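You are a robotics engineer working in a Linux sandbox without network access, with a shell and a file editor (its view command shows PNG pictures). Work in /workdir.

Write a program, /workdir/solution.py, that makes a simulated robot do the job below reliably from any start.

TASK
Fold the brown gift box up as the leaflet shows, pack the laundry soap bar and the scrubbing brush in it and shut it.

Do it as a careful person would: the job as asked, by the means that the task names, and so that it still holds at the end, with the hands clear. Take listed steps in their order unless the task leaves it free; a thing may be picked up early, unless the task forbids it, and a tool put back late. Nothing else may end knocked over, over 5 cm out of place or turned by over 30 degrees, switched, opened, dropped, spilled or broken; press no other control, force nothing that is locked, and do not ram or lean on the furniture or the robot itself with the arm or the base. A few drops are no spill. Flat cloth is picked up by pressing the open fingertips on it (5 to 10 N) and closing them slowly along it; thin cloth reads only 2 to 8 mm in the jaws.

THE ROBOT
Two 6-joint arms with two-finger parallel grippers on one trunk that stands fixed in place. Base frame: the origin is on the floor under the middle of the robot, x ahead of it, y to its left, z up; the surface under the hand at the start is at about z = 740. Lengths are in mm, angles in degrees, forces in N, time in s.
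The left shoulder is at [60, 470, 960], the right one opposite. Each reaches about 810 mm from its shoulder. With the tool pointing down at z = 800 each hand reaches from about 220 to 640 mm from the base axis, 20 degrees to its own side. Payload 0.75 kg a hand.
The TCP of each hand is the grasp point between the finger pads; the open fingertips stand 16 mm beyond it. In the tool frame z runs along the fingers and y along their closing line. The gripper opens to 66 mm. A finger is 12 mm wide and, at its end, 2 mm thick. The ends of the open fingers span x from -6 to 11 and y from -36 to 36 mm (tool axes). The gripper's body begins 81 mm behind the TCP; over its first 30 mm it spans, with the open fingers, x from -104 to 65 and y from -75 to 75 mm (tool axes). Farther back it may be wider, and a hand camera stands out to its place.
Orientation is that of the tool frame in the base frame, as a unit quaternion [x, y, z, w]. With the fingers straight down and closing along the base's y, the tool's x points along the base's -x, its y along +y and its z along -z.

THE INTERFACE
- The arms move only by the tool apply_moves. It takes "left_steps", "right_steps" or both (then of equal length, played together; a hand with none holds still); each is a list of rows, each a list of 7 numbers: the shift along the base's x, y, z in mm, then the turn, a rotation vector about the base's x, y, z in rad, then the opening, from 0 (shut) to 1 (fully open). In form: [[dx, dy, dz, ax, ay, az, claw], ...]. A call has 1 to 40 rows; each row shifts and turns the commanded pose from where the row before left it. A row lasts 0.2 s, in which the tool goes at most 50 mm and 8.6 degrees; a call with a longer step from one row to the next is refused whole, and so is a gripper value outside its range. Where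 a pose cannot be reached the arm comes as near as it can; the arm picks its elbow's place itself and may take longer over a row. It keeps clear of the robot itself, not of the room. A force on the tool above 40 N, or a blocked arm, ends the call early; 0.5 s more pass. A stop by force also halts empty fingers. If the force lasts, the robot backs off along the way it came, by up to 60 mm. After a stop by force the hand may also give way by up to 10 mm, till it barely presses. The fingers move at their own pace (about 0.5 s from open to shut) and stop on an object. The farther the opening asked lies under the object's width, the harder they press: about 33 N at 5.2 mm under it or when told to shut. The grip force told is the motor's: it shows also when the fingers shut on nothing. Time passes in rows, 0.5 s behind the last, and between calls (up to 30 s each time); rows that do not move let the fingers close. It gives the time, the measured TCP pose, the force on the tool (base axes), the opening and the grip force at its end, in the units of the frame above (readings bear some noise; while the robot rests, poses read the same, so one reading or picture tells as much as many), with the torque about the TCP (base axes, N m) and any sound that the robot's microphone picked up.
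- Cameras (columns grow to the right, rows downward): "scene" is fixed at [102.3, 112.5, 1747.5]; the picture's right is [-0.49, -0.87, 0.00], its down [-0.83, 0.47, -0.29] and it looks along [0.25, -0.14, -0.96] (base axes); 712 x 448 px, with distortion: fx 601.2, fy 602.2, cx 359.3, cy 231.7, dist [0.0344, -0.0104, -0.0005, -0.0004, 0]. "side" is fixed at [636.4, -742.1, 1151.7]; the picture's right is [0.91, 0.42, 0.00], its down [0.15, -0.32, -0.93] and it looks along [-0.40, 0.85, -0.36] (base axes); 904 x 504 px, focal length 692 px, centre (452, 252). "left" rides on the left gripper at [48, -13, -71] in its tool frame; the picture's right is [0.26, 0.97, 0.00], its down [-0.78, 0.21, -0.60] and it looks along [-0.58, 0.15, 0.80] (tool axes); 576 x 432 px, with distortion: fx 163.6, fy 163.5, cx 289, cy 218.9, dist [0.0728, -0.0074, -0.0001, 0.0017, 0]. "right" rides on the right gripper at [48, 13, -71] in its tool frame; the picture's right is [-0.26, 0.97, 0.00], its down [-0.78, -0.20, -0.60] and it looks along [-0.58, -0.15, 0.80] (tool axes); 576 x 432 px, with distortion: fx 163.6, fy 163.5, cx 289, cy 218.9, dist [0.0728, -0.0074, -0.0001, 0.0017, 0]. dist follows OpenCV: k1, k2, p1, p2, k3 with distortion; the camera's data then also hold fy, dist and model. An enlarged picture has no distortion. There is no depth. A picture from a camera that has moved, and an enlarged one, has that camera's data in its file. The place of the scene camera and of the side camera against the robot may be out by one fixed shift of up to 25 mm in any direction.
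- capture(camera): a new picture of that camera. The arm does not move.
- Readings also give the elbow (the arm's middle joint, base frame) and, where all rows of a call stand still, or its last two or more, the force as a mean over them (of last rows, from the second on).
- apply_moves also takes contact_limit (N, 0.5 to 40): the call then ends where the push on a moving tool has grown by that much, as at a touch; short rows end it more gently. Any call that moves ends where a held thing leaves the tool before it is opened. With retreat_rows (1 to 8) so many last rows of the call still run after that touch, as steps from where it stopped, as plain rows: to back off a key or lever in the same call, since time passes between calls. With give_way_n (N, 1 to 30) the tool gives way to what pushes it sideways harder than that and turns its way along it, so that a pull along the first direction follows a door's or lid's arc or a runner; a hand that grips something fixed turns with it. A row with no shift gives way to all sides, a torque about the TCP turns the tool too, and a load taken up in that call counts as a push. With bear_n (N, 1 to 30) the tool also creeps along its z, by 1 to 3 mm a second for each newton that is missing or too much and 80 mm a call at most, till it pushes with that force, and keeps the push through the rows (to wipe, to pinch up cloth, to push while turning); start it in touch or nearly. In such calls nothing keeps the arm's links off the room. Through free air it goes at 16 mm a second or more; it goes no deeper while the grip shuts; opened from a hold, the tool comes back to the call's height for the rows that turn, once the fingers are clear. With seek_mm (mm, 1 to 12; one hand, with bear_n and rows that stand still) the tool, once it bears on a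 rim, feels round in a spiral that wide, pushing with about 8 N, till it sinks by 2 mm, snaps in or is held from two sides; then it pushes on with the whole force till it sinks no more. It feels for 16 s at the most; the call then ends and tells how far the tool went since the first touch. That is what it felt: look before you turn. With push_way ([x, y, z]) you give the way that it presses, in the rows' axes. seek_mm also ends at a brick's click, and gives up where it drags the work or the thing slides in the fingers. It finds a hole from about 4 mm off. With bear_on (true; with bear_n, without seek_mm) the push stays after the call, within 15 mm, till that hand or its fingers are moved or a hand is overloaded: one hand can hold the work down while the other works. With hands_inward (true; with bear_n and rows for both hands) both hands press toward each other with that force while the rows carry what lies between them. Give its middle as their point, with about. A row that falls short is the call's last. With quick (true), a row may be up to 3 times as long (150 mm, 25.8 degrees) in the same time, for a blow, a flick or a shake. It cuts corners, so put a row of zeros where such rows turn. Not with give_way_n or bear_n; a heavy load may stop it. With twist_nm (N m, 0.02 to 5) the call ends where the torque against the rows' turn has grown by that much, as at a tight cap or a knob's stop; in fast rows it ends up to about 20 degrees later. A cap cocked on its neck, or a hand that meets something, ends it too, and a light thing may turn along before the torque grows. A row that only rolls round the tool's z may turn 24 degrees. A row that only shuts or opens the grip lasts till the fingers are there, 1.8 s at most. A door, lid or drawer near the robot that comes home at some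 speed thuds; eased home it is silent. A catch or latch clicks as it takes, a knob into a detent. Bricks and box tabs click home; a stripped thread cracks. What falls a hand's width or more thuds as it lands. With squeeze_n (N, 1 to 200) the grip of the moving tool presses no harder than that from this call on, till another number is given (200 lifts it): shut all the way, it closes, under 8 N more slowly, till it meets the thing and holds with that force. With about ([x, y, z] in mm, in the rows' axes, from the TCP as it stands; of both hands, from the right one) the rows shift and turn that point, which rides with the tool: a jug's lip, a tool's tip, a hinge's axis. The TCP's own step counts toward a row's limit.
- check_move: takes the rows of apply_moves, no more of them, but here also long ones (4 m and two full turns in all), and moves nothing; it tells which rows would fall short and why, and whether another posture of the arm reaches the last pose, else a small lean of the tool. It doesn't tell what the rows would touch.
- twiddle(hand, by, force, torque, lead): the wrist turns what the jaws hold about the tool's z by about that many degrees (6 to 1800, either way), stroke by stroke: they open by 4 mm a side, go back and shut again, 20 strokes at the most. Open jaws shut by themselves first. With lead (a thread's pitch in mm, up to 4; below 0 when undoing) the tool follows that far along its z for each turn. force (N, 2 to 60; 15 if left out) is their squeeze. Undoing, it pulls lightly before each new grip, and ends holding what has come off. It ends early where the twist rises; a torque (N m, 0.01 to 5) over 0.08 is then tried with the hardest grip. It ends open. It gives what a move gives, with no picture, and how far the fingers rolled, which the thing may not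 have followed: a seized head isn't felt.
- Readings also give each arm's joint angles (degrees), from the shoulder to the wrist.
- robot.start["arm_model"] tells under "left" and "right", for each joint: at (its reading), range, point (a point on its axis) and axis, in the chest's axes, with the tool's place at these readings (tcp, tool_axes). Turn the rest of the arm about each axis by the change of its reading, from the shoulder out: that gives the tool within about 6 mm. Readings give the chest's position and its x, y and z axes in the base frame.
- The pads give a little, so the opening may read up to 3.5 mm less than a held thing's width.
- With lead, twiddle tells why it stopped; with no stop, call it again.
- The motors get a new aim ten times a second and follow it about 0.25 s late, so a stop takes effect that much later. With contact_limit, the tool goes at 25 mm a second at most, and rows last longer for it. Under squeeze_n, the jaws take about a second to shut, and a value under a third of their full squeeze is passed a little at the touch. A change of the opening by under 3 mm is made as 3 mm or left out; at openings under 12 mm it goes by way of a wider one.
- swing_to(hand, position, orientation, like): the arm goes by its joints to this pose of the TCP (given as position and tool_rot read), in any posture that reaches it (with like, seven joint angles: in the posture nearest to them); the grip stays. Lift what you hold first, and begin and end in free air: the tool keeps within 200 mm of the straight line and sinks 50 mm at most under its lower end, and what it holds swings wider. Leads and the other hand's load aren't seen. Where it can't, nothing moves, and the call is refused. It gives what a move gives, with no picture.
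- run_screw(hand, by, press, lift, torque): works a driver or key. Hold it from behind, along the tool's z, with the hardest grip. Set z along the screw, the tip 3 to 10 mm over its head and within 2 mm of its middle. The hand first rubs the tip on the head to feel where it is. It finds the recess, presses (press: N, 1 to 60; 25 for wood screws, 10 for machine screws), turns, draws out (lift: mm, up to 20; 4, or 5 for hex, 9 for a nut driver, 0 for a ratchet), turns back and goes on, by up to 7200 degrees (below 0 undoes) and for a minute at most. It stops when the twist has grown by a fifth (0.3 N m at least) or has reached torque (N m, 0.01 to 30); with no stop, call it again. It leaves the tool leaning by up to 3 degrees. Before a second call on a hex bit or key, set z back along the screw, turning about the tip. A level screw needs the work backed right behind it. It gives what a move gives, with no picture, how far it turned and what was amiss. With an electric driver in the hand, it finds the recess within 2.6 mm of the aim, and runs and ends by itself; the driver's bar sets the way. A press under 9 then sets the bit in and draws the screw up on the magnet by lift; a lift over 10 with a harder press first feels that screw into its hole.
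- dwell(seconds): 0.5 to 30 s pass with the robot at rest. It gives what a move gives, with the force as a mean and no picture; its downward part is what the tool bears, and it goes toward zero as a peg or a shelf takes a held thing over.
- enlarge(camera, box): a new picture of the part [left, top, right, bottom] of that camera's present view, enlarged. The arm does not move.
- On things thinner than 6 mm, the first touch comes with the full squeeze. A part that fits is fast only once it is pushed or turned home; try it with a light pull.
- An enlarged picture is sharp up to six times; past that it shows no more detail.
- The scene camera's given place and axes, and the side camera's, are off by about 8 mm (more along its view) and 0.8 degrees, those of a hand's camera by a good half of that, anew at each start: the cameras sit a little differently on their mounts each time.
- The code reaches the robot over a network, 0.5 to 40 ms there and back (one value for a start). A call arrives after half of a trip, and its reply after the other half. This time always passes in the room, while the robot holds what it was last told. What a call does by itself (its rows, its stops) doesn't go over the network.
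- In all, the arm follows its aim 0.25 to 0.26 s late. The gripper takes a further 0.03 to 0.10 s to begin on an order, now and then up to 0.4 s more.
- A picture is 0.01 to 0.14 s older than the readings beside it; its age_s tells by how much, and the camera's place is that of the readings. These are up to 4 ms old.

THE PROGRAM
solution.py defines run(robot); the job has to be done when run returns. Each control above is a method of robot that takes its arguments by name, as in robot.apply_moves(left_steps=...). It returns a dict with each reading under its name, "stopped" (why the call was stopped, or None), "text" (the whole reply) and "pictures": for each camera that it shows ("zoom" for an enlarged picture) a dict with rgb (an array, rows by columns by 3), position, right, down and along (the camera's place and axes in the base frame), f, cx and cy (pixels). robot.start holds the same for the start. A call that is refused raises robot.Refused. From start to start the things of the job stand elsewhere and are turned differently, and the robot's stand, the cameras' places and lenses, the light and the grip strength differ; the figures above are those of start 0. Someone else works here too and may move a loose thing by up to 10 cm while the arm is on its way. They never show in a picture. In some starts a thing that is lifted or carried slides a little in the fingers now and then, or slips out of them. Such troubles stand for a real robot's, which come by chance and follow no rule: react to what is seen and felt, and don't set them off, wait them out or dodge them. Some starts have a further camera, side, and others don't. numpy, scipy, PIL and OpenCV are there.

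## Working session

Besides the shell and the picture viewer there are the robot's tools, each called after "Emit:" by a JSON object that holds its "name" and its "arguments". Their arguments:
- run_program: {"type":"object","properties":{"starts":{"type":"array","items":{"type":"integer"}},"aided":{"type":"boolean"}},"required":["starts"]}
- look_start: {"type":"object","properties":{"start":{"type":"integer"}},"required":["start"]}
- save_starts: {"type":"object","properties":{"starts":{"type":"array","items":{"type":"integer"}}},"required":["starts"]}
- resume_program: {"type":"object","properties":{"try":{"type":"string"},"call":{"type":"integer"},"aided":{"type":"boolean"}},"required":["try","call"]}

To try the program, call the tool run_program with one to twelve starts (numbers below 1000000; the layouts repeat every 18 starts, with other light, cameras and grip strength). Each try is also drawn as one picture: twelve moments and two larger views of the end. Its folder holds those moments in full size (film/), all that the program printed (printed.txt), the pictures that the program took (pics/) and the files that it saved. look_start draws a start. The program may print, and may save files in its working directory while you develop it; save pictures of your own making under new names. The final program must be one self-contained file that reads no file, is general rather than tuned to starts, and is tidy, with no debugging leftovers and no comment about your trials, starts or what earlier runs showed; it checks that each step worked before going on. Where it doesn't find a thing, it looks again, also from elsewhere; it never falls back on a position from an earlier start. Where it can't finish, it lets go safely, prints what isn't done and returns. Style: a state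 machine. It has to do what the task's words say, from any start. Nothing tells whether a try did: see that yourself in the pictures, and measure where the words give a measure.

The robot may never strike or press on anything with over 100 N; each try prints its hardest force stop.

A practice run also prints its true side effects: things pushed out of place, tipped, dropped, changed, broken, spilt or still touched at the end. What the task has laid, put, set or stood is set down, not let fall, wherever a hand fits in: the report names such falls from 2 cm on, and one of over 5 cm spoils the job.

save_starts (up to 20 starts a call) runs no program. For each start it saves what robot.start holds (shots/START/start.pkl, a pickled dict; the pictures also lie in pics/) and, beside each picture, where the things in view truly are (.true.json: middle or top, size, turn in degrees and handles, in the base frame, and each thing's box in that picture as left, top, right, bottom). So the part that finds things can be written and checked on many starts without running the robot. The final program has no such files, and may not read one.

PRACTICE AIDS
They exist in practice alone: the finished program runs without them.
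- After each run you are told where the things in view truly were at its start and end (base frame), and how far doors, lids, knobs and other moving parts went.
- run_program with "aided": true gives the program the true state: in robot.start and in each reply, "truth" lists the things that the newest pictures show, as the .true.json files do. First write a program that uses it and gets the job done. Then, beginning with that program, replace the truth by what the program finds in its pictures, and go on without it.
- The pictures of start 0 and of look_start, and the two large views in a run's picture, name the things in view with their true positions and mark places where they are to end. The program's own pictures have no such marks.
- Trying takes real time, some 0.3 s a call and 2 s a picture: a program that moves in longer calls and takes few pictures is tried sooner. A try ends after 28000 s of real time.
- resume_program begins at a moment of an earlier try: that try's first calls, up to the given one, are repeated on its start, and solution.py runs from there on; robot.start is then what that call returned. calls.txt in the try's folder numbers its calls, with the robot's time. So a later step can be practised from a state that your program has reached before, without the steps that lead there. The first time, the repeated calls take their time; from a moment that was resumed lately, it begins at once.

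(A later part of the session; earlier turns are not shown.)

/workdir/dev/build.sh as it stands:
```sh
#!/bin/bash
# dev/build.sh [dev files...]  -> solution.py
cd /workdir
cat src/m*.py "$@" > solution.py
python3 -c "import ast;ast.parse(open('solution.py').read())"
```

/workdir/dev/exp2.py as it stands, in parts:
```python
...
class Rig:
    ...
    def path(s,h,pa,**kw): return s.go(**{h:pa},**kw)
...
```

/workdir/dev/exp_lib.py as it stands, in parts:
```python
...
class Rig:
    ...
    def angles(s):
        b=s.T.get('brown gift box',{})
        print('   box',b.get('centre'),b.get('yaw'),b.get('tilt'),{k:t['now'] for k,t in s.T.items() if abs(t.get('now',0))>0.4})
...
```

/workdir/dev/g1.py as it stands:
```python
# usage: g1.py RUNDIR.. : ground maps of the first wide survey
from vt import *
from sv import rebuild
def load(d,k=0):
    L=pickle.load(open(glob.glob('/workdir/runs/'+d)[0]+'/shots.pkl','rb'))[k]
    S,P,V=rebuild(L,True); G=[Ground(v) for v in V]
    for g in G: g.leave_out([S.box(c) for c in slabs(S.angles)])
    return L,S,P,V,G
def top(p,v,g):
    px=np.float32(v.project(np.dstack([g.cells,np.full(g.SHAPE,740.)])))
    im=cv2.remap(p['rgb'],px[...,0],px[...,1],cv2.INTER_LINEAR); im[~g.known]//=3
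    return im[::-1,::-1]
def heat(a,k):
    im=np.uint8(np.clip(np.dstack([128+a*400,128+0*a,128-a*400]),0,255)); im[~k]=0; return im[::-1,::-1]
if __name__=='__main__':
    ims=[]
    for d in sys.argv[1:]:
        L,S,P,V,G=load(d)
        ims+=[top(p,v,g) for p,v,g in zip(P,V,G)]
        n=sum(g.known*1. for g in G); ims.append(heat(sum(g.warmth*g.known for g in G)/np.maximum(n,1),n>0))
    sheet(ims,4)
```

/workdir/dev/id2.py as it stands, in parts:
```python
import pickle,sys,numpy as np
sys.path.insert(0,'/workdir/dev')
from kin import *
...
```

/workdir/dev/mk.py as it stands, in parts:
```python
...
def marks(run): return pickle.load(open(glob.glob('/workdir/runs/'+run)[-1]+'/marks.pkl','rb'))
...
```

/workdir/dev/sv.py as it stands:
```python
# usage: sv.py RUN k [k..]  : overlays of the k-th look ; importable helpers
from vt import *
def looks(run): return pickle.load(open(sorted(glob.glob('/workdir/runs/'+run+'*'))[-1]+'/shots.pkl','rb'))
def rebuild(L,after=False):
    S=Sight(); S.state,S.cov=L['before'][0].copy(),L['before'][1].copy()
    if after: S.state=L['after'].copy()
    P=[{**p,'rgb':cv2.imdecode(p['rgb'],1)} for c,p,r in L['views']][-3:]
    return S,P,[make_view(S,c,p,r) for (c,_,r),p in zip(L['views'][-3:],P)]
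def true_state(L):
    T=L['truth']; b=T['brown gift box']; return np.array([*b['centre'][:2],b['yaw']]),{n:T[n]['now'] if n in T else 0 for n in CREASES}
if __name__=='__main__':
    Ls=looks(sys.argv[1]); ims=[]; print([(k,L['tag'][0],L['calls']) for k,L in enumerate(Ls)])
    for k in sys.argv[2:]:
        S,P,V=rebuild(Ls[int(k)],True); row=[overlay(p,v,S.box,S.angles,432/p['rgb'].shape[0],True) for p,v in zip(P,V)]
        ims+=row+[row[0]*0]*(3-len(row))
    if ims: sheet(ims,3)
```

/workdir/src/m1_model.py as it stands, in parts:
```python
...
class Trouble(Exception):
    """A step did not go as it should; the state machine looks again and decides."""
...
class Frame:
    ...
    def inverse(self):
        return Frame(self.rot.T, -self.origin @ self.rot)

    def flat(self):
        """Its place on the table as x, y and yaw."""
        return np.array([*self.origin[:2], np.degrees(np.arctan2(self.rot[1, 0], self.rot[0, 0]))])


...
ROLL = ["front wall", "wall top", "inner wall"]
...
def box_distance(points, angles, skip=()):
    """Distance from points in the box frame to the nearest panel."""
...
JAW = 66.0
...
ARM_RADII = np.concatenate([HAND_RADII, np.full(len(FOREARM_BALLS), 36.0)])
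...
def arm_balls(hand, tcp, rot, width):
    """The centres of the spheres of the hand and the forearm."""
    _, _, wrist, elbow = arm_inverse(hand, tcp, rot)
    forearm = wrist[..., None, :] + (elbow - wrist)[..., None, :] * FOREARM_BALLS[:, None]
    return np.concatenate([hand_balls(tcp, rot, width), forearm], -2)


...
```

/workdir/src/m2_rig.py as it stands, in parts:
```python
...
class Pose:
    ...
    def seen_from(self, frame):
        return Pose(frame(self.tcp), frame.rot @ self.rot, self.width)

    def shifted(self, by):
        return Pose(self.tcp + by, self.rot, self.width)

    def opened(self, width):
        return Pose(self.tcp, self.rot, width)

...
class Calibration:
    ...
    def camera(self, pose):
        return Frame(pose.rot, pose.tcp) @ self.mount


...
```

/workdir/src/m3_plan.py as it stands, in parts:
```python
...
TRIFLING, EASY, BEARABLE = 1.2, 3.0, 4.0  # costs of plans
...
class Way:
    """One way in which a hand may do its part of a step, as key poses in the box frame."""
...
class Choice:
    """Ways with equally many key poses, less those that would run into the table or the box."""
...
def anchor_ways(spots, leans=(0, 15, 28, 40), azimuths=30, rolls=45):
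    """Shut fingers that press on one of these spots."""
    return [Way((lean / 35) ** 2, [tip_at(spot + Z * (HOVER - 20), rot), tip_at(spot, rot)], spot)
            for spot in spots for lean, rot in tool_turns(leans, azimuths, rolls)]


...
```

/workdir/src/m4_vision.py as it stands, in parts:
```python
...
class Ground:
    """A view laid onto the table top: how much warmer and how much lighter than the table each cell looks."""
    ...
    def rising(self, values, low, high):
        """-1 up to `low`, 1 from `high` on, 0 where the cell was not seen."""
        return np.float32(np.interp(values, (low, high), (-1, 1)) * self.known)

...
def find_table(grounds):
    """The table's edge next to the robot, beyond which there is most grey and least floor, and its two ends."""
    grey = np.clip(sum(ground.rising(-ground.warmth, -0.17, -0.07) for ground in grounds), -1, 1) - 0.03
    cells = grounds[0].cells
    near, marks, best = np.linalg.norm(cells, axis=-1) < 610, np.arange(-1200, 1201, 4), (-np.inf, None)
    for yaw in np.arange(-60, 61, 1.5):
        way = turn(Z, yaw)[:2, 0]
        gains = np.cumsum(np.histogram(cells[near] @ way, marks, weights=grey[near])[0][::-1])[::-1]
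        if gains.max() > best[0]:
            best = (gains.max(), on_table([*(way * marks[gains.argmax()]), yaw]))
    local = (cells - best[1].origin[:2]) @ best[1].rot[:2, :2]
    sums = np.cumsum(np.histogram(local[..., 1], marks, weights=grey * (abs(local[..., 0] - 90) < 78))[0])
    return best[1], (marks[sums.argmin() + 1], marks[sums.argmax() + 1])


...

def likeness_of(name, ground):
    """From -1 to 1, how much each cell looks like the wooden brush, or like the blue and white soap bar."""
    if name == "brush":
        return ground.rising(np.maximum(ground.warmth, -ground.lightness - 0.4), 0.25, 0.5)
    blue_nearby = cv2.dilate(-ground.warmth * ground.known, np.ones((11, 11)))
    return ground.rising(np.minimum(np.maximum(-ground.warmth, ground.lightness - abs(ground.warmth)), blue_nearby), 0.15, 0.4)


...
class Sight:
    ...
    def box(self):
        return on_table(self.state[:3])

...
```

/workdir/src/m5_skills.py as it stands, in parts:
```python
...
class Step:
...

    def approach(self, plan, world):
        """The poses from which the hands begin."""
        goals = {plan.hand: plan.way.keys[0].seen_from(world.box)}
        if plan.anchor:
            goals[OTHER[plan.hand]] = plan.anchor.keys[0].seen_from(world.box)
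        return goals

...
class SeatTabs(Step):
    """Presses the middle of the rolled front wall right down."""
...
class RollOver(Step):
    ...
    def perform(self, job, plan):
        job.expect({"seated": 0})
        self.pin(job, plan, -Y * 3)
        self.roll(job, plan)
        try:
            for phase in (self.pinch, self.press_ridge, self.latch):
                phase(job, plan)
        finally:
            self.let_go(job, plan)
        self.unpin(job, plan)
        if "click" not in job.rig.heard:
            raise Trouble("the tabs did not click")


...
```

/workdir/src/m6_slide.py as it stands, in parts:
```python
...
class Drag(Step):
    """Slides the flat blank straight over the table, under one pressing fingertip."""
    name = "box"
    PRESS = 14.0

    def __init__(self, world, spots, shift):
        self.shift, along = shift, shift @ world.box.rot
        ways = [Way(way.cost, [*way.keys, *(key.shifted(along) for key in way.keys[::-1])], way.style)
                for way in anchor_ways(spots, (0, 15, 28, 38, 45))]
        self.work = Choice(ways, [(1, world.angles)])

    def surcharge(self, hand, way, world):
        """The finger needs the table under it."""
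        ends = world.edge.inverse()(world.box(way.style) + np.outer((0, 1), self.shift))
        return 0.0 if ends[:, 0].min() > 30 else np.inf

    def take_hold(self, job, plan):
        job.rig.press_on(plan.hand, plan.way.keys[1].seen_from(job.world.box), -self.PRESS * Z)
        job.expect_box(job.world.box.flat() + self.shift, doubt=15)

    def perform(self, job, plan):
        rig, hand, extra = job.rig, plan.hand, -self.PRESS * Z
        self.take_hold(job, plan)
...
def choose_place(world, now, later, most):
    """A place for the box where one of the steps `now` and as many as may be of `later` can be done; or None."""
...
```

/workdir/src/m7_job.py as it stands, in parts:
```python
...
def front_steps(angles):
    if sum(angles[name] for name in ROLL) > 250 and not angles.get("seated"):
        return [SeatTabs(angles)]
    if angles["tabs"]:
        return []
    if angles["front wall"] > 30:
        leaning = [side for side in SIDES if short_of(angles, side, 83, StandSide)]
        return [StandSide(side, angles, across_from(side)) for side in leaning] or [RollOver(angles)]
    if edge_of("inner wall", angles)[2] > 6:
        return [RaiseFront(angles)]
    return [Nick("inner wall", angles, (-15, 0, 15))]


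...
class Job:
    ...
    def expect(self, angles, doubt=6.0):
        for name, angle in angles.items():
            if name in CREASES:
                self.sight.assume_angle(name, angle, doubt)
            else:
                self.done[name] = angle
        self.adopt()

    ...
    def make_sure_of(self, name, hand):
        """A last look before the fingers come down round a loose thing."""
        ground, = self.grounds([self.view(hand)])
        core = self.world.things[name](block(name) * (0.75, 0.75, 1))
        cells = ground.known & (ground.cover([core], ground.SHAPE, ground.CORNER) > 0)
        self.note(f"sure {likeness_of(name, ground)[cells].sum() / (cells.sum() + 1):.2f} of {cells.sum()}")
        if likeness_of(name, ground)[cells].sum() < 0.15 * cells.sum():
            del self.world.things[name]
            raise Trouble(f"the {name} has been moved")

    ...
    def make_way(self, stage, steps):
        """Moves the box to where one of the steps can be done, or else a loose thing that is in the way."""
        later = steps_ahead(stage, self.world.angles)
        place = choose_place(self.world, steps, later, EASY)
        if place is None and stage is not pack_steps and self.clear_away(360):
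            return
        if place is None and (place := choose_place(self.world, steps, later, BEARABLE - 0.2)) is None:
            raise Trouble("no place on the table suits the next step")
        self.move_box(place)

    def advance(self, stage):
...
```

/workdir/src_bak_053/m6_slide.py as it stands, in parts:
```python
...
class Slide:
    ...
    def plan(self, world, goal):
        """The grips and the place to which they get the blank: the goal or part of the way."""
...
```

```bash
cd /workdir; cp -r src src_bak_074; cat > dev/e75.py <<'EOF'
import sys; sys.path.insert(0,'/workdir/dev'); from ed import *
sub(V, '''    return best[1], (marks[sums.argmin() + 1], marks[sums.argmax() + 1])
''', '''    last = (sums - np.minimum.accumulate(sums)).argmax()
    return best[1], (marks[sums[:last + 1].argmin() + 1], marks[last + 1])
''')
sub(J, '''    if sum(angles[name] for name in ROLL) > 250 and not angles.get("seated"):
        return [SeatTabs(angles)]
    if angles["tabs"]:
        return []
''', '''    if angles["tabs"]:
        return [] if angles.get("seated") else [SeatTabs(angles)]
''')
sub(K, '''        job.expect({"seated": 0})
''', '')
sub(J, '''< 0.15 * cells.sum():''', '''< LEAST_LIKENESS[name] * cells.sum():''')
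sub(V, '''def likeness_of(name, ground):''', '''LEAST_LIKENESS = {"soap bar": -0.25, "brush": 0.3}  # in the hand's shadow, the white of the soap bar looks like the table


def likeness_of(name, ground):''')
sub(S, '''    PRESS = 14.0

    def __init__(self, world, spots, shift):
        self.shift, along = shift, shift @ world.box.rot
        ways = [Way(way.cost, [*way.keys, *(key.shifted(along) for key in way.keys[::-1])], way.style)
                for way in anchor_ways(spots, (0, 15, 28, 38, 45))]
        self.work = Choice(ways, [(1, world.angles)])
''', '''    PRESS = 14.0

    def __init__(self, world, spots, shift):
        self.shift, along, ways = shift, shift @ world.box.rot, []
        for way in anchor_ways(spots, (0, 15, 28, 38, 45)):
            hover, press = way.keys
            ways.append(Way(way.cost, [self.viewpoint(hover), press, press.shifted(along), hover.shifted(along)], way.style))
        self.work = Choice(ways, [(1, world.angles)])

    def viewpoint(self, hover):
        return hover
''')
sub(S, '''    def approach(self, plan, world):
        """Shut fingers would hide the thing from the camera."""
        return {plan.hand: plan.way.keys[0].seen_from(world.box).shifted(Z * 12).opened(JAW)}
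''', '''    def viewpoint(self, hover):
        """The fingers point at the thing, and are open so as not to hide it from the camera."""
        return hover.shifted(Z * 12 - hover.rot[:, 2] * (80, 80, 0)).opened(JAW)

    def surcharge(self, hand, way, world):
        """The whole arm has to keep off the box."""
        start = way.keys[1].seen_from(world.box)
        balls = np.array([arm_balls(hand, start.tcp + share * self.shift, start.rot, 0.0) for share in (0, 0.33, 0.67, 1)])
        clear = (box_distance(world.box.inverse()(balls), world.angles) - ARM_RADII).min() > 8
        return super().surcharge(hand, way, world) if clear else np.inf
''')
sub(J, '''        if place is None and (place := choose_place(self.world, steps, later, BEARABLE - 0.2)) is None:
            raise Trouble("no place on the table suits the next step")
''', '''        if place is None and (place := choose_place(self.world, steps, later, BEARABLE - 0.2)) is None:
            self.world.failed = ()
            raise Trouble("no place on the table suits the next step")
''')
EOF
python3 dev/e75.py && dev/build.sh dev/harness.py && echo ok; cat dev/dry3.py
```

```text
ok
# usage: dry3.py starts.. : the state machine's plans, offline, on the rooms of run 067 (else rooms.pkl)
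from g1 import *
import dry
I=dry.I
class Dry(Job):
    def __init__(s,i):
        s.done={'tabs':0,'soap bar':0,'brush':0}; s.out=[]; s.G=None; s.load=None
        if glob.glob(f'/workdir/runs/067_start{i}'):
            L,S,P,V,G=load(f'067_start{i}'); near=S.box.flat(); e,ends=find_table(G); lf=find_leaflet(G,e,near)[1]
            s.world=World(S.box,e,lf,{},{**dict.fromkeys(CREASES,0.),**s.done},ends); print('corner',I(e((0,ends[0],0))[:2]),ends); s.G=Job.grounds(s,V)
            s.world.things={n:find_thing(n,s.G,near,700)[1] for n in SIZES}
        else: s.world=dry.world_of(i)
    def survey(s,wide=False): return None
    def grounds(s,v):
        for g in s.G: g.leave_out([f(block(n)) for n,f in s.world.things.items()])
        return s.G
    def carry_out(s,step,plan):
        w=s.world; tag=f"{type(step).__name__[0]}{''.join(x[0] for x in step.name.split())}{plan.cost:.0f}"
        w.angles={**w.angles,**step.result}
        if isinstance(step,Pack): del w.things[step.name]; s.done[step.name]=1
        elif isinstance(step,Transfer): w.things[step.name]=w.box@step.place; tag=f"Park-{step.name[:2]}({I(w.things[step.name].flat())}){plan.cost:.0f}"
        elif isinstance(step,Carry): w.box=on_table(step.places[-1]); tag=f'[C {I(w.box.flat())} {plan.cost:.0f}]'
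        elif isinstance(step,Drag) and step.name=='box': w.box=on_table(w.box.flat()+step.shift); tag=f'[D {I(w.box.flat())} {plan.cost:.0f}]'
        elif isinstance(step,Drag): w.things[step.name]=Frame(np.eye(3),step.shift)@w.things[step.name]; tag=f'Fetch-{step.name[:2]}({I(w.things[step.name].flat())}){plan.cost:.0f}'
        s.out.append(tag)
    def withdraw(s): pass
class M(Machine):
    MOST_TROUBLES=0
    def check(s): return s.onward()
    def note_trouble(s,e):
        super().note_trouble(e)
        if not isinstance(e,Trouble): raise e
if __name__=='__main__':
    for i in map(int,sys.argv[1:]):
        t=time.time(); j=Dry(i); m=M(j); m.state=m.task=State.CLEAR; m.run(); print(i,f'{time.time()-t:.0f}s',' '.join(j.out),flush=True)
```

```bash
cd /workdir/dev; (timeout 560 python3 dry3.py 1 9 17 0 3 5 6 8 10 > /tmp/d1.txt 2>&1 &) ; timeout 560 python3 dry3.py 2 4 7 13 11 12 14 15 16 > /tmp/d2.txt 2>&1; sleep 5; cat /tmp/d1.txt /tmp/d2.txt | grep -v '^The box is' | sed -E 's/ [NFTSR][a-z]+[0-9]//g'
```

```text
corner 632,-363 (np.int64(-708), np.int64(-364))
1 73s Park-so(624,-288,18)0 Fetch-br(540,-108,123)1 Park-br(576,-224,25)2 [C 422,75,59 0] [C 435,60,162 0] [C 435,-24,49 0] [C 435,-60,0 0] [C 570,-30,45 1] [C 390,30,-18 2] Psb1 Pb0
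corner 690,-430 (np.int64(-792), np.int64(-208))
9 84s Park-so(688,-304,15)2 [C 367,90,63 0] [C 480,-60,18 0] [C 436,-60,-0 0] [C 570,-60,45 1] [C 390,30,-18 1] Psb2 Fetch-br(580,-172,123)3 Pb2
corner 617,-362 (np.int64(-692), np.int64(-80))
17 117s Park-so(624,-288,18)0 Park-br(656,-192,-5)2 [C 435,0,0 0] [C 345,90,27 1] [C 548,-90,36 1] [C 412,30,-18 0] Psb1 Pb2
0 78s [C 390,60,72 0] [C 435,30,0 0] [C 480,-90,27 0] [C 300,-60,-72 1] Pb0 Psb0 [C 323,-30,-27 0]
3 114s [D 320,100,-4 0] [C 412,30,63 0] [C 367,30,-27 1] [C 547,-90,36 1] [C 368,0,-27 1] Pb0 Psb0
corner 631,-371 (np.int64(-708), np.int64(16))
2 100s Park-br(640,-288,17)0 Fetch-so(544,-76,165)1 Park-so(656,-192,-5)2 [D 420,40,59 0] [C 458,60,162 0] [C 413,-30,9 2] [C 548,-30,45 1] [C 412,30,-18 1] Pb0 Psb2
4 85s [D 520,10,4 0] [C 457,0,45 1] [C 457,0,-36 1] [C 615,240,108 2] [C 457,0,-27 2] Pb1 Psb1
7 148s [D 360,100,-2 0] [C 390,30,-90 2] [C 413,0,-9 0] [C 570,-120,36 0] [C 413,0,-27 0] Psb0 Pb1
corner 622,-368 (np.int64(-700), np.int64(-332))
13 73s Park-so(624,-288,18)0 [C 435,90,-162 1] [C 367,60,153 1] [C 413,60,-153 1] [C 491,-45,94 1] [C 525,-90,45 0] [C 525,-60,36 0] [C 367,60,-9 1] Psb1 Pb1
11 81s [C 370,55,145 2] [C 390,30,126 0] [C 358,93,164 1] [C 345,120,180 0] [C 390,120,-162 0] [C 390,60,126 1] [C 323,210,-144 0] [C 300,30,-108 0] Psb0 Pb1 [C 323,30,-153 0]
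```

```bash
cd /workdir/dev; cat g1.py | head -40; cat > g21.py <<'EOF'
from g1 import *
ims=[]
for i in (1,9,13,17):
    L,S,P,V,G=load(f'067_start{i}')
    grey = np.clip(sum(g.rising(-g.warmth, -0.17, -0.07) for g in G), -1, 1)
    e,ends=find_table(G)
    im=cv2.cvtColor(np.uint8(127+127*grey),cv2.COLOR_GRAY2BGR)
    px=lambda p: tuple(int(v) for v in ((p[:2]-Ground.CORNER)/4)[::-1])
    cv2.line(im,px(e((0,-1000,0))),px(e((0,1000,0))),(0,0,255),1)
    for y in ends: cv2.line(im,px(e((0,y,0))),px(e((168,y,0))),(0,255,0),1)
    ims.append(cv2.resize(im[::-1,::-1],None,fx=2,fy=2)); print(i,e.flat(),ends)
cv2.imwrite('/tmp/a.png',np.vstack([np.hstack(ims[:2]),np.hstack(ims[2:])]))
EOF
timeout 200 python3 g21.py
```

```text
# usage: g1.py RUNDIR.. : ground maps of the first wide survey
from vt import *
from sv import rebuild
def load(d,k=0):
    L=pickle.load(open(glob.glob('/workdir/runs/'+d)[0]+'/shots.pkl','rb'))[k]
    S,P,V=rebuild(L,True); G=[Ground(v) for v in V]
    for g in G: g.leave_out([S.box(c) for c in slabs(S.angles)])
    return L,S,P,V,G
def top(p,v,g):
    px=np.float32(v.project(np.dstack([g.cells,np.full(g.SHAPE,740.)])))
    im=cv2.remap(p['rgb'],px[...,0],px[...,1],cv2.INTER_LINEAR); im[~g.known]//=3
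    return im[::-1,::-1]
def heat(a,k):
    im=np.uint8(np.clip(np.dstack([128+a*400,128+0*a,128-a*400]),0,255)); im[~k]=0; return im[::-1,::-1]
if __name__=='__main__':
    ims=[]
    for d in sys.argv[1:]:
        L,S,P,V,G=load(d)
        ims+=[top(p,v,g) for p,v,g in zip(P,V,G)]
        n=sum(g.known*1. for g in G); ims.append(heat(sum(g.warmth*g.known for g in G)/np.maximum(n,1),n>0))
    sheet(ims,4)
1 [118.4 124.8  46.5] (np.int64(-708), np.int64(-364))
9 [130.1 130.1  45. ] (np.int64(-792), np.int64(-208))
13 [127.3 127.3  45. ] (np.int64(-700), np.int64(-332))
17 [127.3 127.3  45. ] (np.int64(-692), np.int64(-80))
```

View /tmp/a.png

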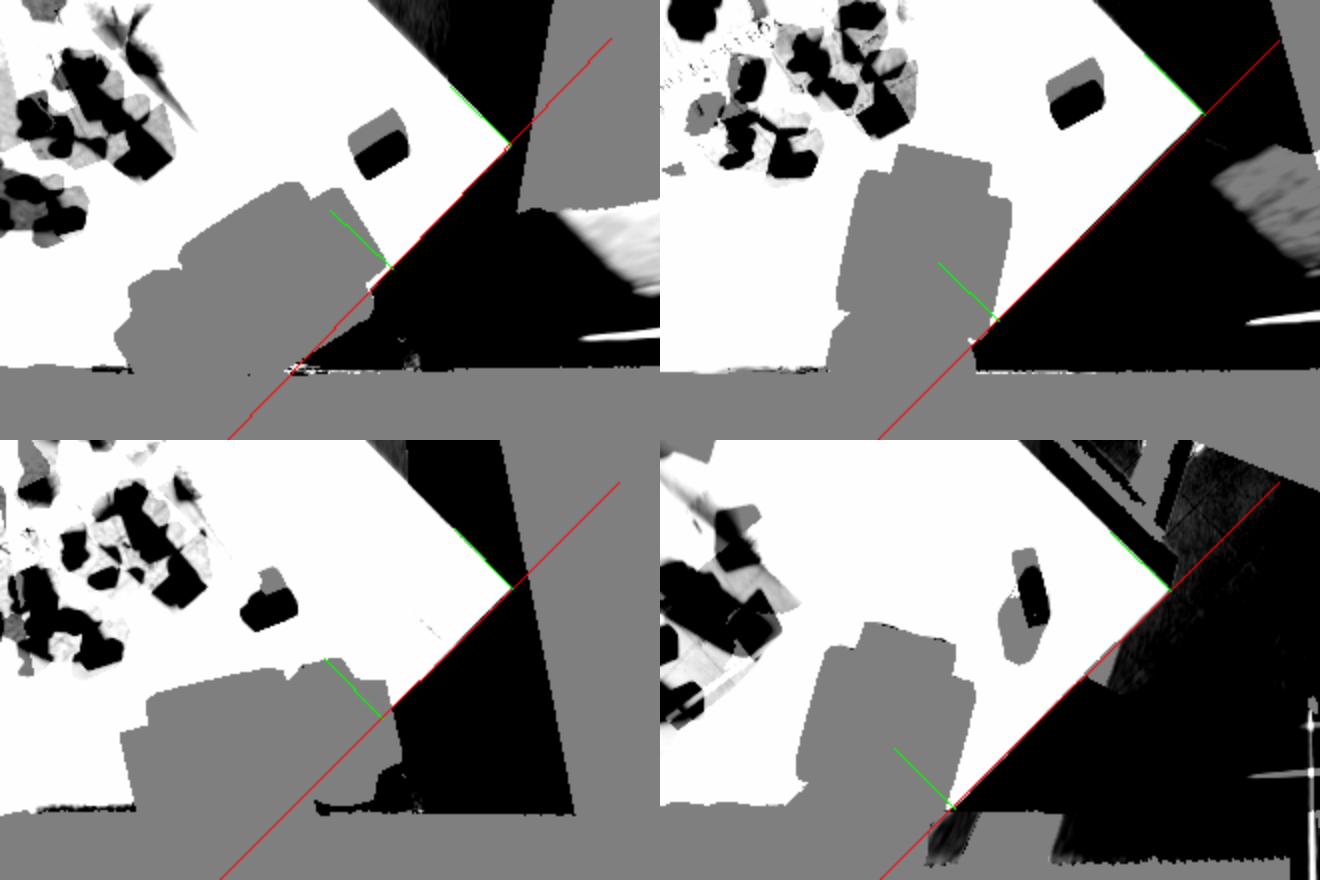

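```bash
cd /workdir; pkill -f dry3.py; dev/build.sh dev/harness.py
```

```text
(no output)
```

Emit:
{"name": "run_program", "arguments": {"starts": [73,63,56,57,58,59,60,61,62,64,65,67], "aided": true}}

```text
start 73: the program ran to its end; ended at 1065 s after 775 calls; force stops 0; side effects: none; picture: runs/075_start73/film.png
truly, at the start (base frame, mm): brown gift box middle [353.0, 105.0, 741.0], turned 32.0 degrees; laundry soap bar middle [486.0, -139.0, 754.0], turned 98.0 degrees; brown gift box inside top [352.0, 107.0, 743.0], turned 32.0 degrees; scrubbing brush middle [595.0, -107.0, 755.0], turned -58.0 degrees; brown gift box left front ear middle [305.0, -45.0, 741.0], turned to -0.0 degrees (shut 90.0, open 0.0); brown gift box inner wall middle [442.0, -37.0, 741.0], turned to -0.0 degrees (shut 90.0, open 0.0); brown gift box wall top middle [425.0, -11.0, 741.0], turned to -0.0 degrees (shut 90.0, open 0.0); brown gift box right back ear middle [400.0, 256.0, 741.0], turned to 0.0 degrees (shut 90.0, open 0.0); brown gift box back wall middle [297.0, 195.0, 741.0], turned to -0.0 degrees (shut 90.0, open 0.0); brown gift box right side middle [454.0, 169.0, 741.0], turned to -0.0 degrees (shut 90.0, open 0.0); brown gift box front wall middle [408.0, 16.0, 741.0], turned to -0.0 degrees (shut 90.0, open 0.0); brown gift box right lid wing middle [334.0, 340.0, 741.0], turned to 0.0 degrees (shut 90.0, open 0.0); brown gift box lid middle [244.0, 280.0, 741.0], turned to 0.0 degrees (shut 90.0, open 0.0); brown gift box left back ear middle [196.0, 129.0, 741.0], turned to 0.0 degrees (shut 90.0, open 0.0); brown gift box right front ear middle [509.0, 82.0, 741.0], turned to -0.0 degrees (shut 90.0, open 0.0); brown gift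 box left side middle [251.0, 42.0, 741.0], turned to -0.0 degrees (shut 90.0, open 0.0)
truly, at the end (base frame, mm): brown gift box middle [365.0, 40.0, 741.0], turned -19.0 degrees; laundry soap bar middle [399.0, 34.0, 757.0], turned 71.0 degrees; brown gift box inside top [366.0, 42.0, 743.0], turned -19.0 degrees; scrubbing brush middle [334.0, 54.0, 758.0], turned -110.0 degrees; brown gift box left back ear middle [330.0, 130.0, 770.0], turned to 89.5 degrees (shut 90.0, open 0.0); brown gift box wall top middle [341.0, -29.0, 798.0], turned to 91.0 degrees (shut 90.0, open 0.0); brown gift box left lid wing middle [285.0, 73.0, 773.0], turned to 91.2 degrees (shut 90.0, open 0.0); brown gift box left side middle [278.0, 70.0, 770.0], turned to 89.8 degrees (shut 90.0, open 0.0); brown gift box left front ear middle [282.0, -9.0, 770.0], turned to 89.6 degrees (shut 90.0, open 0.0); brown gift box front wall middle [340.0, -32.0, 770.0], turned to 89.5 degrees (shut 90.0, open 0.0); brown gift box inner wall middle [342.0, -26.0, 770.0], turned to 88.4 degrees (shut 90.0, open 0.0); brown gift box lid flap middle [344.0, -21.0, 768.0], turned to 85.1 degrees (shut 90.0, open 0.0); brown gift box lid middle [367.0, 47.0, 795.0], turned to 94.7 degrees (shut 90.0, open 0.0); brown gift box back wall middle [390.0, 114.0, 770.0], turned to 87.9 degrees (shut 90.0, open 0.0); brown gift box right front ear middle [400.0, -49.0, 770.0], turned to 89.6 degrees (shut 90.0, open 0.0); brown gift box right back ear middle [448.0, 89.0, 770.0], turned to 89.5 degrees (shut 90.0, open 0.0)
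truly, parts that move: brown gift box left front ear turns from 90 (shut) to 0 (open) degrees: -0 at the start, -74.2 to 172 on the way, 89.6 at the end; brown gift box inner wall turns from 90 (shut) to 0 (open) degrees: -0 at the start, -0 to 110.3 on the way, 88.4 at the end; brown gift box wall top turns from 90 (shut) to 0 (open) degrees: -0 at the start, -0 to 97.3 on the way, 91 at the end; brown gift box right back ear turns from 90 (shut) to 0 (open) degrees: 0 at the start, -78.9 to 172 on the way, 89.5 at the end; brown gift box back wall turns from 90 (shut) to 0 (open) degrees: -0 at the start, -2.9 to 90.4 on the way, 87.9 at the end; brown gift box right side turns from 90 (shut) to 0 (open) degrees: -0 at the start, -0 to 161.4 on the way, 89.7 at the end; brown gift box front wall turns from 90 (shut) to 0 (open) degrees: -0 at the start, -0.1 to 90.5 on the way, 89.5 at the end; brown gift box right lid wing turns from 90 (shut) to 0 (open) degrees: 0 at the start, 0 to 172 on the way, 91.6 at the end

start 63: the program ran to its end; ended at 1164 s after 838 calls; force stops 0; side effects: none; picture: runs/075_start63/film.png
truly, at the start (base frame, mm): brown gift box middle [405.0, 123.0, 741.0], turned 78.0 degrees; laundry soap bar middle [567.0, -108.0, 754.0], turned -90.0 degrees; brown gift box inside top [403.0, 124.0, 743.0], turned 78.0 degrees; scrubbing brush middle [696.0, -182.0, 755.0], turned 119.0 degrees; brown gift box back wall middle [302.0, 146.0, 741.0], turned to -0.0 degrees (shut 90.0, open 0.0); brown gift box lid middle [204.0, 167.0, 741.0], turned to -0.0 degrees (shut 90.0, open 0.0); brown gift box left back ear middle [279.0, 28.0, 741.0], turned to 0.0 degrees (shut 90.0, open 0.0); brown gift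 box left lid wing middle [178.0, 62.0, 741.0], turned to 0.0 degrees (shut 90.0, open 0.0); brown gift box left side middle [379.0, 6.0, 741.0], turned to 0.0 degrees (shut 90.0, open 0.0); brown gift box lid flap middle [111.0, 188.0, 741.0], turned to 0.0 degrees (shut 90.0, open 0.0); brown gift box right lid wing middle [224.0, 274.0, 741.0], turned to 0.0 degrees (shut 90.0, open 0.0); brown gift box right back ear middle [330.0, 262.0, 741.0], turned to 0.0 degrees (shut 90.0, open 0.0); brown gift box right side middle [431.0, 241.0, 741.0], turned to -0.0 degrees (shut 90.0, open 0.0); brown gift box front wall middle [508.0, 101.0, 741.0], turned to -0.0 degrees (shut 90.0, open 0.0); brown gift box left front ear middle [479.0, -16.0, 741.0], turned to -0.0 degrees (shut 90.0, open 0.0); brown gift box wall top middle [539.0, 94.0, 741.0], turned to -0.0 degrees (shut 90.0, open 0.0)
truly, at the end (base frame, mm): brown gift box middle [401.0, 32.0, 741.0], turned -21.0 degrees; laundry soap bar middle [438.0, 25.0, 757.0], turned -112.0 degrees; brown gift box inside top [402.0, 33.0, 743.0], turned -21.0 degrees; scrubbing brush middle [736.0, -202.0, 755.0], turned 127.0 degrees; brown gift box right front ear middle [433.0, -59.0, 770.0], turned to 89.6 degrees (shut 90.0, open 0.0); brown gift box right side middle [487.0, -2.0, 770.0], turned to 89.3 degrees (shut 90.0, open 0.0); brown gift box left lid wing middle [390.0, 237.0, 817.0], turned to 94.7 degrees (shut 90.0, open 0.0); brown gift box lid flap middle [497.0, 278.0, 849.0], turned to 50.9 degrees (shut 90.0, open 0.0); brown gift box wall top middle [375.0, -37.0, 798.0], turned to 90.6 degrees (shut 90.0, open 0.0); brown gift box front wall middle [373.0, -40.0, 770.0], turned to 89.5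 degrees (shut 90.0, open 0.0); brown gift box inner wall middle [376.0, -33.0, 770.0], turned to 88.7 degrees (shut 90.0, open 0.0); brown gift box right back ear middle [486.0, 77.0, 770.0], turned to 90.1 degrees (shut 90.0, open 0.0); brown gift box lid middle [471.0, 212.0, 796.0], turned to -0.7 degrees (shut 90.0, open 0.0); brown gift box left front ear middle [317.0, -14.0, 770.0], turned to 89.6 degrees (shut 90.0, open 0.0); brown gift box left back ear middle [369.0, 121.0, 770.0], turned to 93.4 degrees (shut 90.0, open 0.0); brown gift box right lid wing middle [549.0, 175.0, 817.0], turned to 93.4 degrees (shut 90.0, open 0.0)
truly, parts that move: brown gift box back wall turns from 90 (shut) to 0 (open) degrees: -0 at the start, -2.6 to 85 on the way, 25.5 at the end; brown gift box lid turns from 90 (shut) to 0 (open) degrees: -0 at the start, -1.4 to 13.3 on the way, -0.7 at the end; brown gift box left back ear turns from 90 (shut) to 0 (open) degrees: 0 at the start, -31.1 to 172 on the way, 93.4 at the end; brown gift box left lid wing turns from 90 (shut) to 0 (open) degrees: 0 at the start, 0 to 172 on the way, 94.7 at the end; brown gift box left side turns from 90 (shut) to 0 (open) degrees: 0 at the start, 0 to 149.7 on the way, 89.5 at the end; brown gift box lid flap turns from 90 (shut) to 0 (open) degrees: 0 at the start, 0 to 104.5 on the way, 50.9 at the end; brown gift box right lid wing turns from 90 (shut) to 0 (open) degrees: 0 at the start, 0 to 172 on the way, 93.4 at the end; brown gift box right back ear turns from 90 (shut) to 0 (open) degrees: 0 at the start, -78.2 to 172 on the way, 90.1 at the end

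start 56: the program ran to its end; ended at 1153 s after 825 calls; force stops 0; side effects: none; picture: runs/075_start56/film.png
truly, at the start (base frame, mm): brown gift box middle [441.0, 229.0, 741.0], turned 59.0 degrees; laundry soap bar middle [592.0, -75.0, 754.0], turned 164.0 degrees; brown gift box inside top [439.0, 230.0, 743.0], turned 59.0 degrees; scrubbing brush middle [432.0, -23.0, 755.0], turned -107.0 degrees; brown gift box back wall middle [350.0, 283.0, 741.0], turned to -0.0 degrees (shut 90.0, open 0.0); brown gift box right back ear middle [414.0, 385.0, 741.0], turned to 0.0 degrees (shut 90.0, open 0.0); brown gift box lid middle [265.0, 335.0, 741.0], turned to 0.0 degrees (shut 90.0, open 0.0); brown gift box left back ear middle [291.0, 179.0, 741.0], turned to 0.0 degrees (shut 90.0, open 0.0); brown gift box right side middle [503.0, 332.0, 741.0], turned to -0.0 degrees (shut 90.0, open 0.0); brown gift box left side middle [379.0, 126.0, 741.0], turned to 0.0 degrees (shut 90.0, open 0.0); brown gift box right lid wing middle [318.0, 430.0, 741.0], turned to 0.0 degrees (shut 90.0, open 0.0); brown gift box left lid wing middle [206.0, 243.0, 741.0], turned to 0.0 degrees (shut 90.0, open 0.0); leaflet middle [576.0, 490.0, 873.0], turned -43.0 degrees; brown gift box front wall middle [531.0, 175.0, 741.0], turned to -0.0 degrees (shut 90.0, open 0.0); brown gift box lid flap middle [183.0, 384.0, 741.0], turned to 0.0 degrees (shut 90.0, open 0.0); brown gift box right front ear middle [590.0, 280.0, 741.0], turned to -0.0 degrees (shut 90.0, open 0.0)
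truly, at the end (base frame, mm): brown gift box middle [417.0, 39.0, 741.0], turned -177.0 degrees; laundry soap bar middle [385.0, 37.0, 757.0], turned -87.0 degrees; scrubbing brush middle [454.0, 43.0, 758.0], turned -85.0 degrees; brown gift box right back ear middle [359.0, -37.0, 770.0], turned to 89.5 degrees (shut 90.0, open 0.0); brown gift box right front ear middle [352.0, 109.0, 770.0], turned to 89.6 degrees (shut 90.0, open 0.0); brown gift box wall top middle [414.0, 112.0, 798.0], turned to 92.1 degrees (shut 90.0, open 0.0); brown gift box back wall middle [421.0, -39.0, 770.0], turned to 87.9 degrees (shut 90.0, open 0.0); brown gift box right lid wing middle [331.0, 30.0, 773.0], turned to 91.3 degrees (shut 90.0, open 0.0); brown gift box right side middle [326.0, 34.0, 770.0], turned to 90.0 degrees (shut 90.0, open 0.0); brown gift box lid middle [418.0, 32.0, 795.0], turned to 94.6 degrees (shut 90.0, open 0.0); brown gift box front wall middle [414.0, 116.0, 770.0], turned to 89.5 degrees (shut 90.0, open 0.0); brown gift box inner wall middle [414.0, 109.0, 770.0], turned to 87.2 degrees (shut 90.0, open 0.0); brown gift box lid flap middle [414.0, 104.0, 768.0], turned to 85.2 degrees (shut 90.0, open 0.0); brown gift box left back ear middle [482.0, -31.0, 769.0], turned to 89.5 degrees (shut 90.0, open 0.0); brown gift box left front ear middle [475.0, 115.0, 769.0], turned to 89.6 degrees (shut 90.0, open 0.0); brown gift box left lid wing middle [503.0, 38.0, 774.0], turned to 93.8 degrees (shut 90.0, open 0.0)
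truly, parts that move: brown gift box back wall turns from 90 (shut) to 0 (open) degrees: -0 at the start, -1.7 to 90.5 on the way, 87.9 at the end; brown gift box right back ear turns from 90 (shut) to 0 (open) degrees: 0 at the start, -76.3 to 172 on the way, 89.5 at the end; brown gift box lid turns from 90 (shut) to 0 (open) degrees: 0 at the start, -0.6 to 94.6 on the way, 94.6 at the end; brown gift box left back ear turns from 90 (shut) to 0 (open) degrees: 0 at the start, -76.3 to 172 on the way, 89.5 at the end; brown gift box right side turns from 90 (shut) to 0 (open) degrees: -0 at the start, -0 to 162 on the way, 90 at the end; brown gift box left side turns from 90 (shut) to 0 (open) degrees: 0 at the start, 0 to 162.3 on the way, 91.3 at the end; brown gift box right lid wing turns from 90 (shut) to 0 (open) degrees: 0 at the start, 0 to 172 on the way, 91.3 at the end; brown gift box left lid wing turns from 90 (shut) to 0 (open) degrees: 0 at the start, 0 to 172 on the way, 93.8 at the end

start 57: the program ran to its end; ended at 1029 s after 744 calls; force stops 0; side effects: none; picture: runs/075_start57/film.png
truly, at the start (base frame, mm): brown gift box middle [429.0, 33.0, 741.0], turned -4.0 degrees; laundry soap bar middle [600.0, -265.0, 754.0], turned 159.0 degrees; brown gift box inside top [429.0, 34.0, 743.0], turned -4.0 degrees; scrubbing brush middle [469.0, -245.0, 755.0], turned -35.0 degrees; brown gift box left side middle [309.0, 41.0, 741.0], turned to 0.0 degrees (shut 90.0, open 0.0); brown gift box left back ear middle [315.0, 143.0, 741.0], turned to 0.0 degrees (shut 90.0, open 0.0); brown gift box back wall middle [435.0, 138.0, 741.0], turned to -0.0 degrees (shut 90.0, open 0.0); brown gift box left front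 ear middle [302.0, -62.0, 741.0], turned to -0.0 degrees (shut 90.0, open 0.0); brown gift box front wall middle [422.0, -72.0, 741.0], turned to -0.0 degrees (shut 90.0, open 0.0); brown gift box wall top middle [420.0, -104.0, 741.0], turned to -0.0 degrees (shut 90.0, open 0.0); brown gift box left lid wing middle [334.0, 248.0, 741.0], turned to 0.0 degrees (shut 90.0, open 0.0); brown gift box lid middle [442.0, 238.0, 741.0], turned to 0.0 degrees (shut 90.0, open 0.0); brown gift box right side middle [548.0, 25.0, 741.0], turned to -0.0 degrees (shut 90.0, open 0.0); brown gift box inner wall middle [418.0, -135.0, 741.0], turned to -0.0 degrees (shut 90.0, open 0.0); brown gift box right back ear middle [555.0, 127.0, 741.0], turned to 0.0 degrees (shut 90.0, open 0.0); brown gift box right front ear middle [542.0, -77.0, 741.0], turned to -0.0 degrees (shut 90.0, open 0.0)
truly, at the end (base frame, mm): brown gift box middle [398.0, -3.0, 741.0], turned -41.0 degrees; laundry soap bar middle [427.0, -20.0, 757.0], turned -131.0 degrees; brown gift box inside top [399.0, -1.0, 743.0], turned -41.0 degrees; scrubbing brush middle [381.0, 27.0, 758.0], turned -133.0 degrees; brown gift box wall top middle [349.0, -58.0, 798.0], turned to 94.2 degrees (shut 90.0, open 0.0); brown gift box left lid wing middle [336.0, 58.0, 773.0], turned to 91.9 degrees (shut 90.0, open 0.0); brown gift box left side middle [329.0, 58.0, 770.0], turned to 89.9 degrees (shut 90.0, open 0.0); brown gift box front wall middle [347.0, -61.0, 770.0], turned to 89.5 degrees (shut 90.0, open 0.0); brown gift box left back ear middle [399.0, 93.0, 770.0], turned to 89.5 degrees (shut 90.0, open 0.0); brown gift box inner wall middle [352.0, -55.0, 770.0], turned to 85.1 degrees (shut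 90.0, open 0.0); brown gift box right front ear middle [396.0, -99.0, 770.0], turned to 89.6 degrees (shut 90.0, open 0.0); brown gift box lid flap middle [355.0, -52.0, 768.0], turned to 85.1 degrees (shut 90.0, open 0.0); brown gift box left front ear middle [303.0, -17.0, 770.0], turned to 89.6 degrees (shut 90.0, open 0.0); brown gift box lid middle [402.0, 3.0, 795.0], turned to 94.7 degrees (shut 90.0, open 0.0); brown gift box back wall middle [449.0, 56.0, 770.0], turned to 87.9 degrees (shut 90.0, open 0.0); brown gift box right lid wing middle [465.0, -56.0, 773.0], turned to 92.9 degrees (shut 90.0, open 0.0)
truly, parts that move: brown gift box left side turns from 90 (shut) to 0 (open) degrees: 0 at the start, 0 to 161.1 on the way, 89.9 at the end; brown gift box left back ear turns from 90 (shut) to 0 (open) degrees: 0 at the start, -77.4 to 172 on the way, 89.5 at the end; brown gift box back wall turns from 90 (shut) to 0 (open) degrees: -0 at the start, -4.5 to 90.5 on the way, 87.9 at the end; brown gift box left front ear turns from 90 (shut) to 0 (open) degrees: -0 at the start, -75.9 to 172 on the way, 89.6 at the end; brown gift box front wall turns from 90 (shut) to 0 (open) degrees: -0 at the start, -0.2 to 90.5 on the way, 89.5 at the end; brown gift box wall top turns from 90 (shut) to 0 (open) degrees: -0 at the start, -0 to 97.3 on the way, 94.2 at the end; brown gift box left lid wing turns from 90 (shut) to 0 (open) degrees: 0 at the start, 0 to 172 on the way, 91.9 at the end; brown gift box lid turns from 90 (shut) to 0 (open) degrees: 0 at the start, -0.7 to 94.7 on the way, 94.7 at the end

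start 58: the program ran to its end; ended at 1050 s after 779 calls; force stops 0; side effects: none; picture: runs/075_start58/film.png
truly, at the start (base frame, mm): brown gift box middle [490.0, 21.0, 741.0], turned 4.0 degrees; laundry soap bar middle [438.0, -277.0, 754.0], turned -160.0 degrees; brown gift box inside top [490.0, 23.0, 743.0], turned 4.0 degrees; scrubbing brush middle [594.0, -252.0, 755.0], turned 152.0 degrees; brown gift box left front ear middle [378.0, -90.0, 741.0], turned to -0.0 degrees (shut 90.0, open 0.0); brown gift box inner wall middle [502.0, -147.0, 741.0], turned to -0.0 degrees (shut 90.0, open 0.0); brown gift box wall top middle [500.0, -116.0, 741.0], turned to -0.0 degrees (shut 90.0, open 0.0); brown gift box front wall middle [498.0, -84.0, 741.0], turned to -0.0 degrees (shut 90.0, open 0.0); brown gift box left back ear middle [363.0, 115.0, 741.0], turned to 0.0 degrees (shut 90.0, open 0.0); brown gift box left side middle [370.0, 13.0, 741.0], turned to 0.0 degrees (shut 90.0, open 0.0); brown gift box left lid wing middle [367.0, 222.0, 741.0], turned to 0.0 degrees (shut 90.0, open 0.0); brown gift box back wall middle [483.0, 126.0, 741.0], turned to -0.0 degrees (shut 90.0, open 0.0); brown gift box right front ear middle [617.0, -73.0, 741.0], turned to -0.0 degrees (shut 90.0, open 0.0); brown gift box lid middle [476.0, 226.0, 741.0], turned to 0.0 degrees (shut 90.0, open 0.0)
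truly, at the end (base frame, mm): brown gift box middle [464.0, 15.0, 741.0], turned -32.0 degrees; laundry soap bar middle [496.0, 3.0, 757.0], turned -121.0 degrees; brown gift box inside top [464.0, 17.0, 743.0], turned -32.0 degrees; scrubbing brush middle [436.0, 37.0, 758.0], turned -123.0 degrees; brown gift box wall top middle [425.0, -47.0, 798.0], turned to 92.2 degrees (shut 90.0, open 0.0); brown gift box left lid wing middle [393.0, 64.0, 773.0], turned to 92.5 degrees (shut 90.0, open 0.0); brown gift box left side middle [386.0, 63.0, 770.0], turned to 91.3 degrees (shut 90.0, open 0.0); brown gift box front wall middle [423.0, -50.0, 770.0], turned to 89.5 degrees (shut 90.0, open 0.0); brown gift box left front ear middle [373.0, -15.0, 769.0], turned to 89.6 degrees (shut 90.0, open 0.0); brown gift box left back ear middle [450.0, 110.0, 769.0], turned to 89.5 degrees (shut 90.0, open 0.0); brown gift box inner wall middle [427.0, -44.0, 770.0], turned to 87.0 degrees (shut 90.0, open 0.0); brown gift box lid flap middle [429.0, -40.0, 768.0], turned to 85.1 degrees (shut 90.0, open 0.0); brown gift box right front ear middle [478.0, -79.0, 769.0], turned to 89.6 degrees (shut 90.0, open 0.0); brown gift box lid middle [467.0, 21.0, 795.0], turned to 94.7 degrees (shut 90.0, open 0.0); brown gift box back wall middle [504.0, 82.0, 770.0], turned to 87.9 degrees (shut 90.0, open 0.0); brown gift box right lid wing middle [539.0, -26.0, 773.0], turned to 92.6 degrees (shut 90.0, open 0.0)
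truly, parts that move: brown gift box left front ear turns from 90 (shut) to 0 (open) degrees: -0 at the start, -76 to 172 on the way, 89.6 at the end; brown gift box inner wall turns from 90 (shut) to 0 (open) degrees: -0 at the start, -0 to 110.6 on the way, 87 at the end; brown gift box wall top turns from 90 (shut) to 0 (open) degrees: -0 at the start, -1.1 to 92.4 on the way, 92.2 at the end; brown gift box front wall turns from 90 (shut) to 0 (open) degrees: -0 at the start, -0.1 to 90.5 on the way, 89.5 at the end; brown gift box left back ear turns from 90 (shut) to 0 (open) degrees: 0 at the start, -76 to 172 on the way, 89.5 at the end; brown gift box left side turns from 90 (shut) to 0 (open) degrees: 0 at the start, 0 to 160.6 on the way, 91.3 at the end; brown gift box left lid wing turns from 90 (shut) to 0 (open) degrees: 0 at the start, 0 to 172 on the way, 92.5 at the end; brown gift box back wall turns from 90 (shut) to 0 (open) degrees: -0 at the start, -1.3 to 90.4 on the way, 87.9 at the end

start 59: the program ran to its end; ended at 951 s after 699 calls; force stops 0; side effects: none; picture: runs/075_start59/film.png
truly, at the start (base frame, mm): brown gift box middle [468.0, -27.0, 741.0], turned -5.0 degrees; laundry soap bar middle [328.0, -262.0, 754.0], turned -50.0 degrees; brown gift box inside top [468.0, -25.0, 743.0], turned -5.0 degrees; scrubbing brush middle [510.0, -340.0, 755.0], turned 28.0 degrees; brown gift box left back ear middle [357.0, 85.0, 741.0], turned to 0.0 degrees (shut 90.0, open 0.0); brown gift box left side middle [348.0, -17.0, 741.0], turned to 0.0 degrees (shut 90.0, open 0.0); brown gift box back wall middle [477.0, 78.0, 741.0], turned to -0.0 degrees (shut 90.0, open 0.0); brown gift box left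 lid wing middle [377.0, 190.0, 741.0], turned to 0.0 degrees (shut 90.0, open 0.0); brown gift box left front ear middle [339.0, -119.0, 741.0], turned to -0.0 degrees (shut 90.0, open 0.0); brown gift box lid middle [485.0, 177.0, 741.0], turned to 0.0 degrees (shut 90.0, open 0.0); brown gift box front wall middle [459.0, -132.0, 741.0], turned to -0.0 degrees (shut 90.0, open 0.0); brown gift box wall top middle [456.0, -164.0, 741.0], turned to -0.0 degrees (shut 90.0, open 0.0); brown gift box right back ear middle [596.0, 65.0, 741.0], turned to 0.0 degrees (shut 90.0, open 0.0); brown gift box right side middle [587.0, -37.0, 741.0], turned to -0.0 degrees (shut 90.0, open 0.0); brown gift box inner wall middle [453.0, -195.0, 741.0], turned to -0.0 degrees (shut 90.0, open 0.0); brown gift box lid flap middle [493.0, 272.0, 741.0], turned to 0.0 degrees (shut 90.0, open 0.0)
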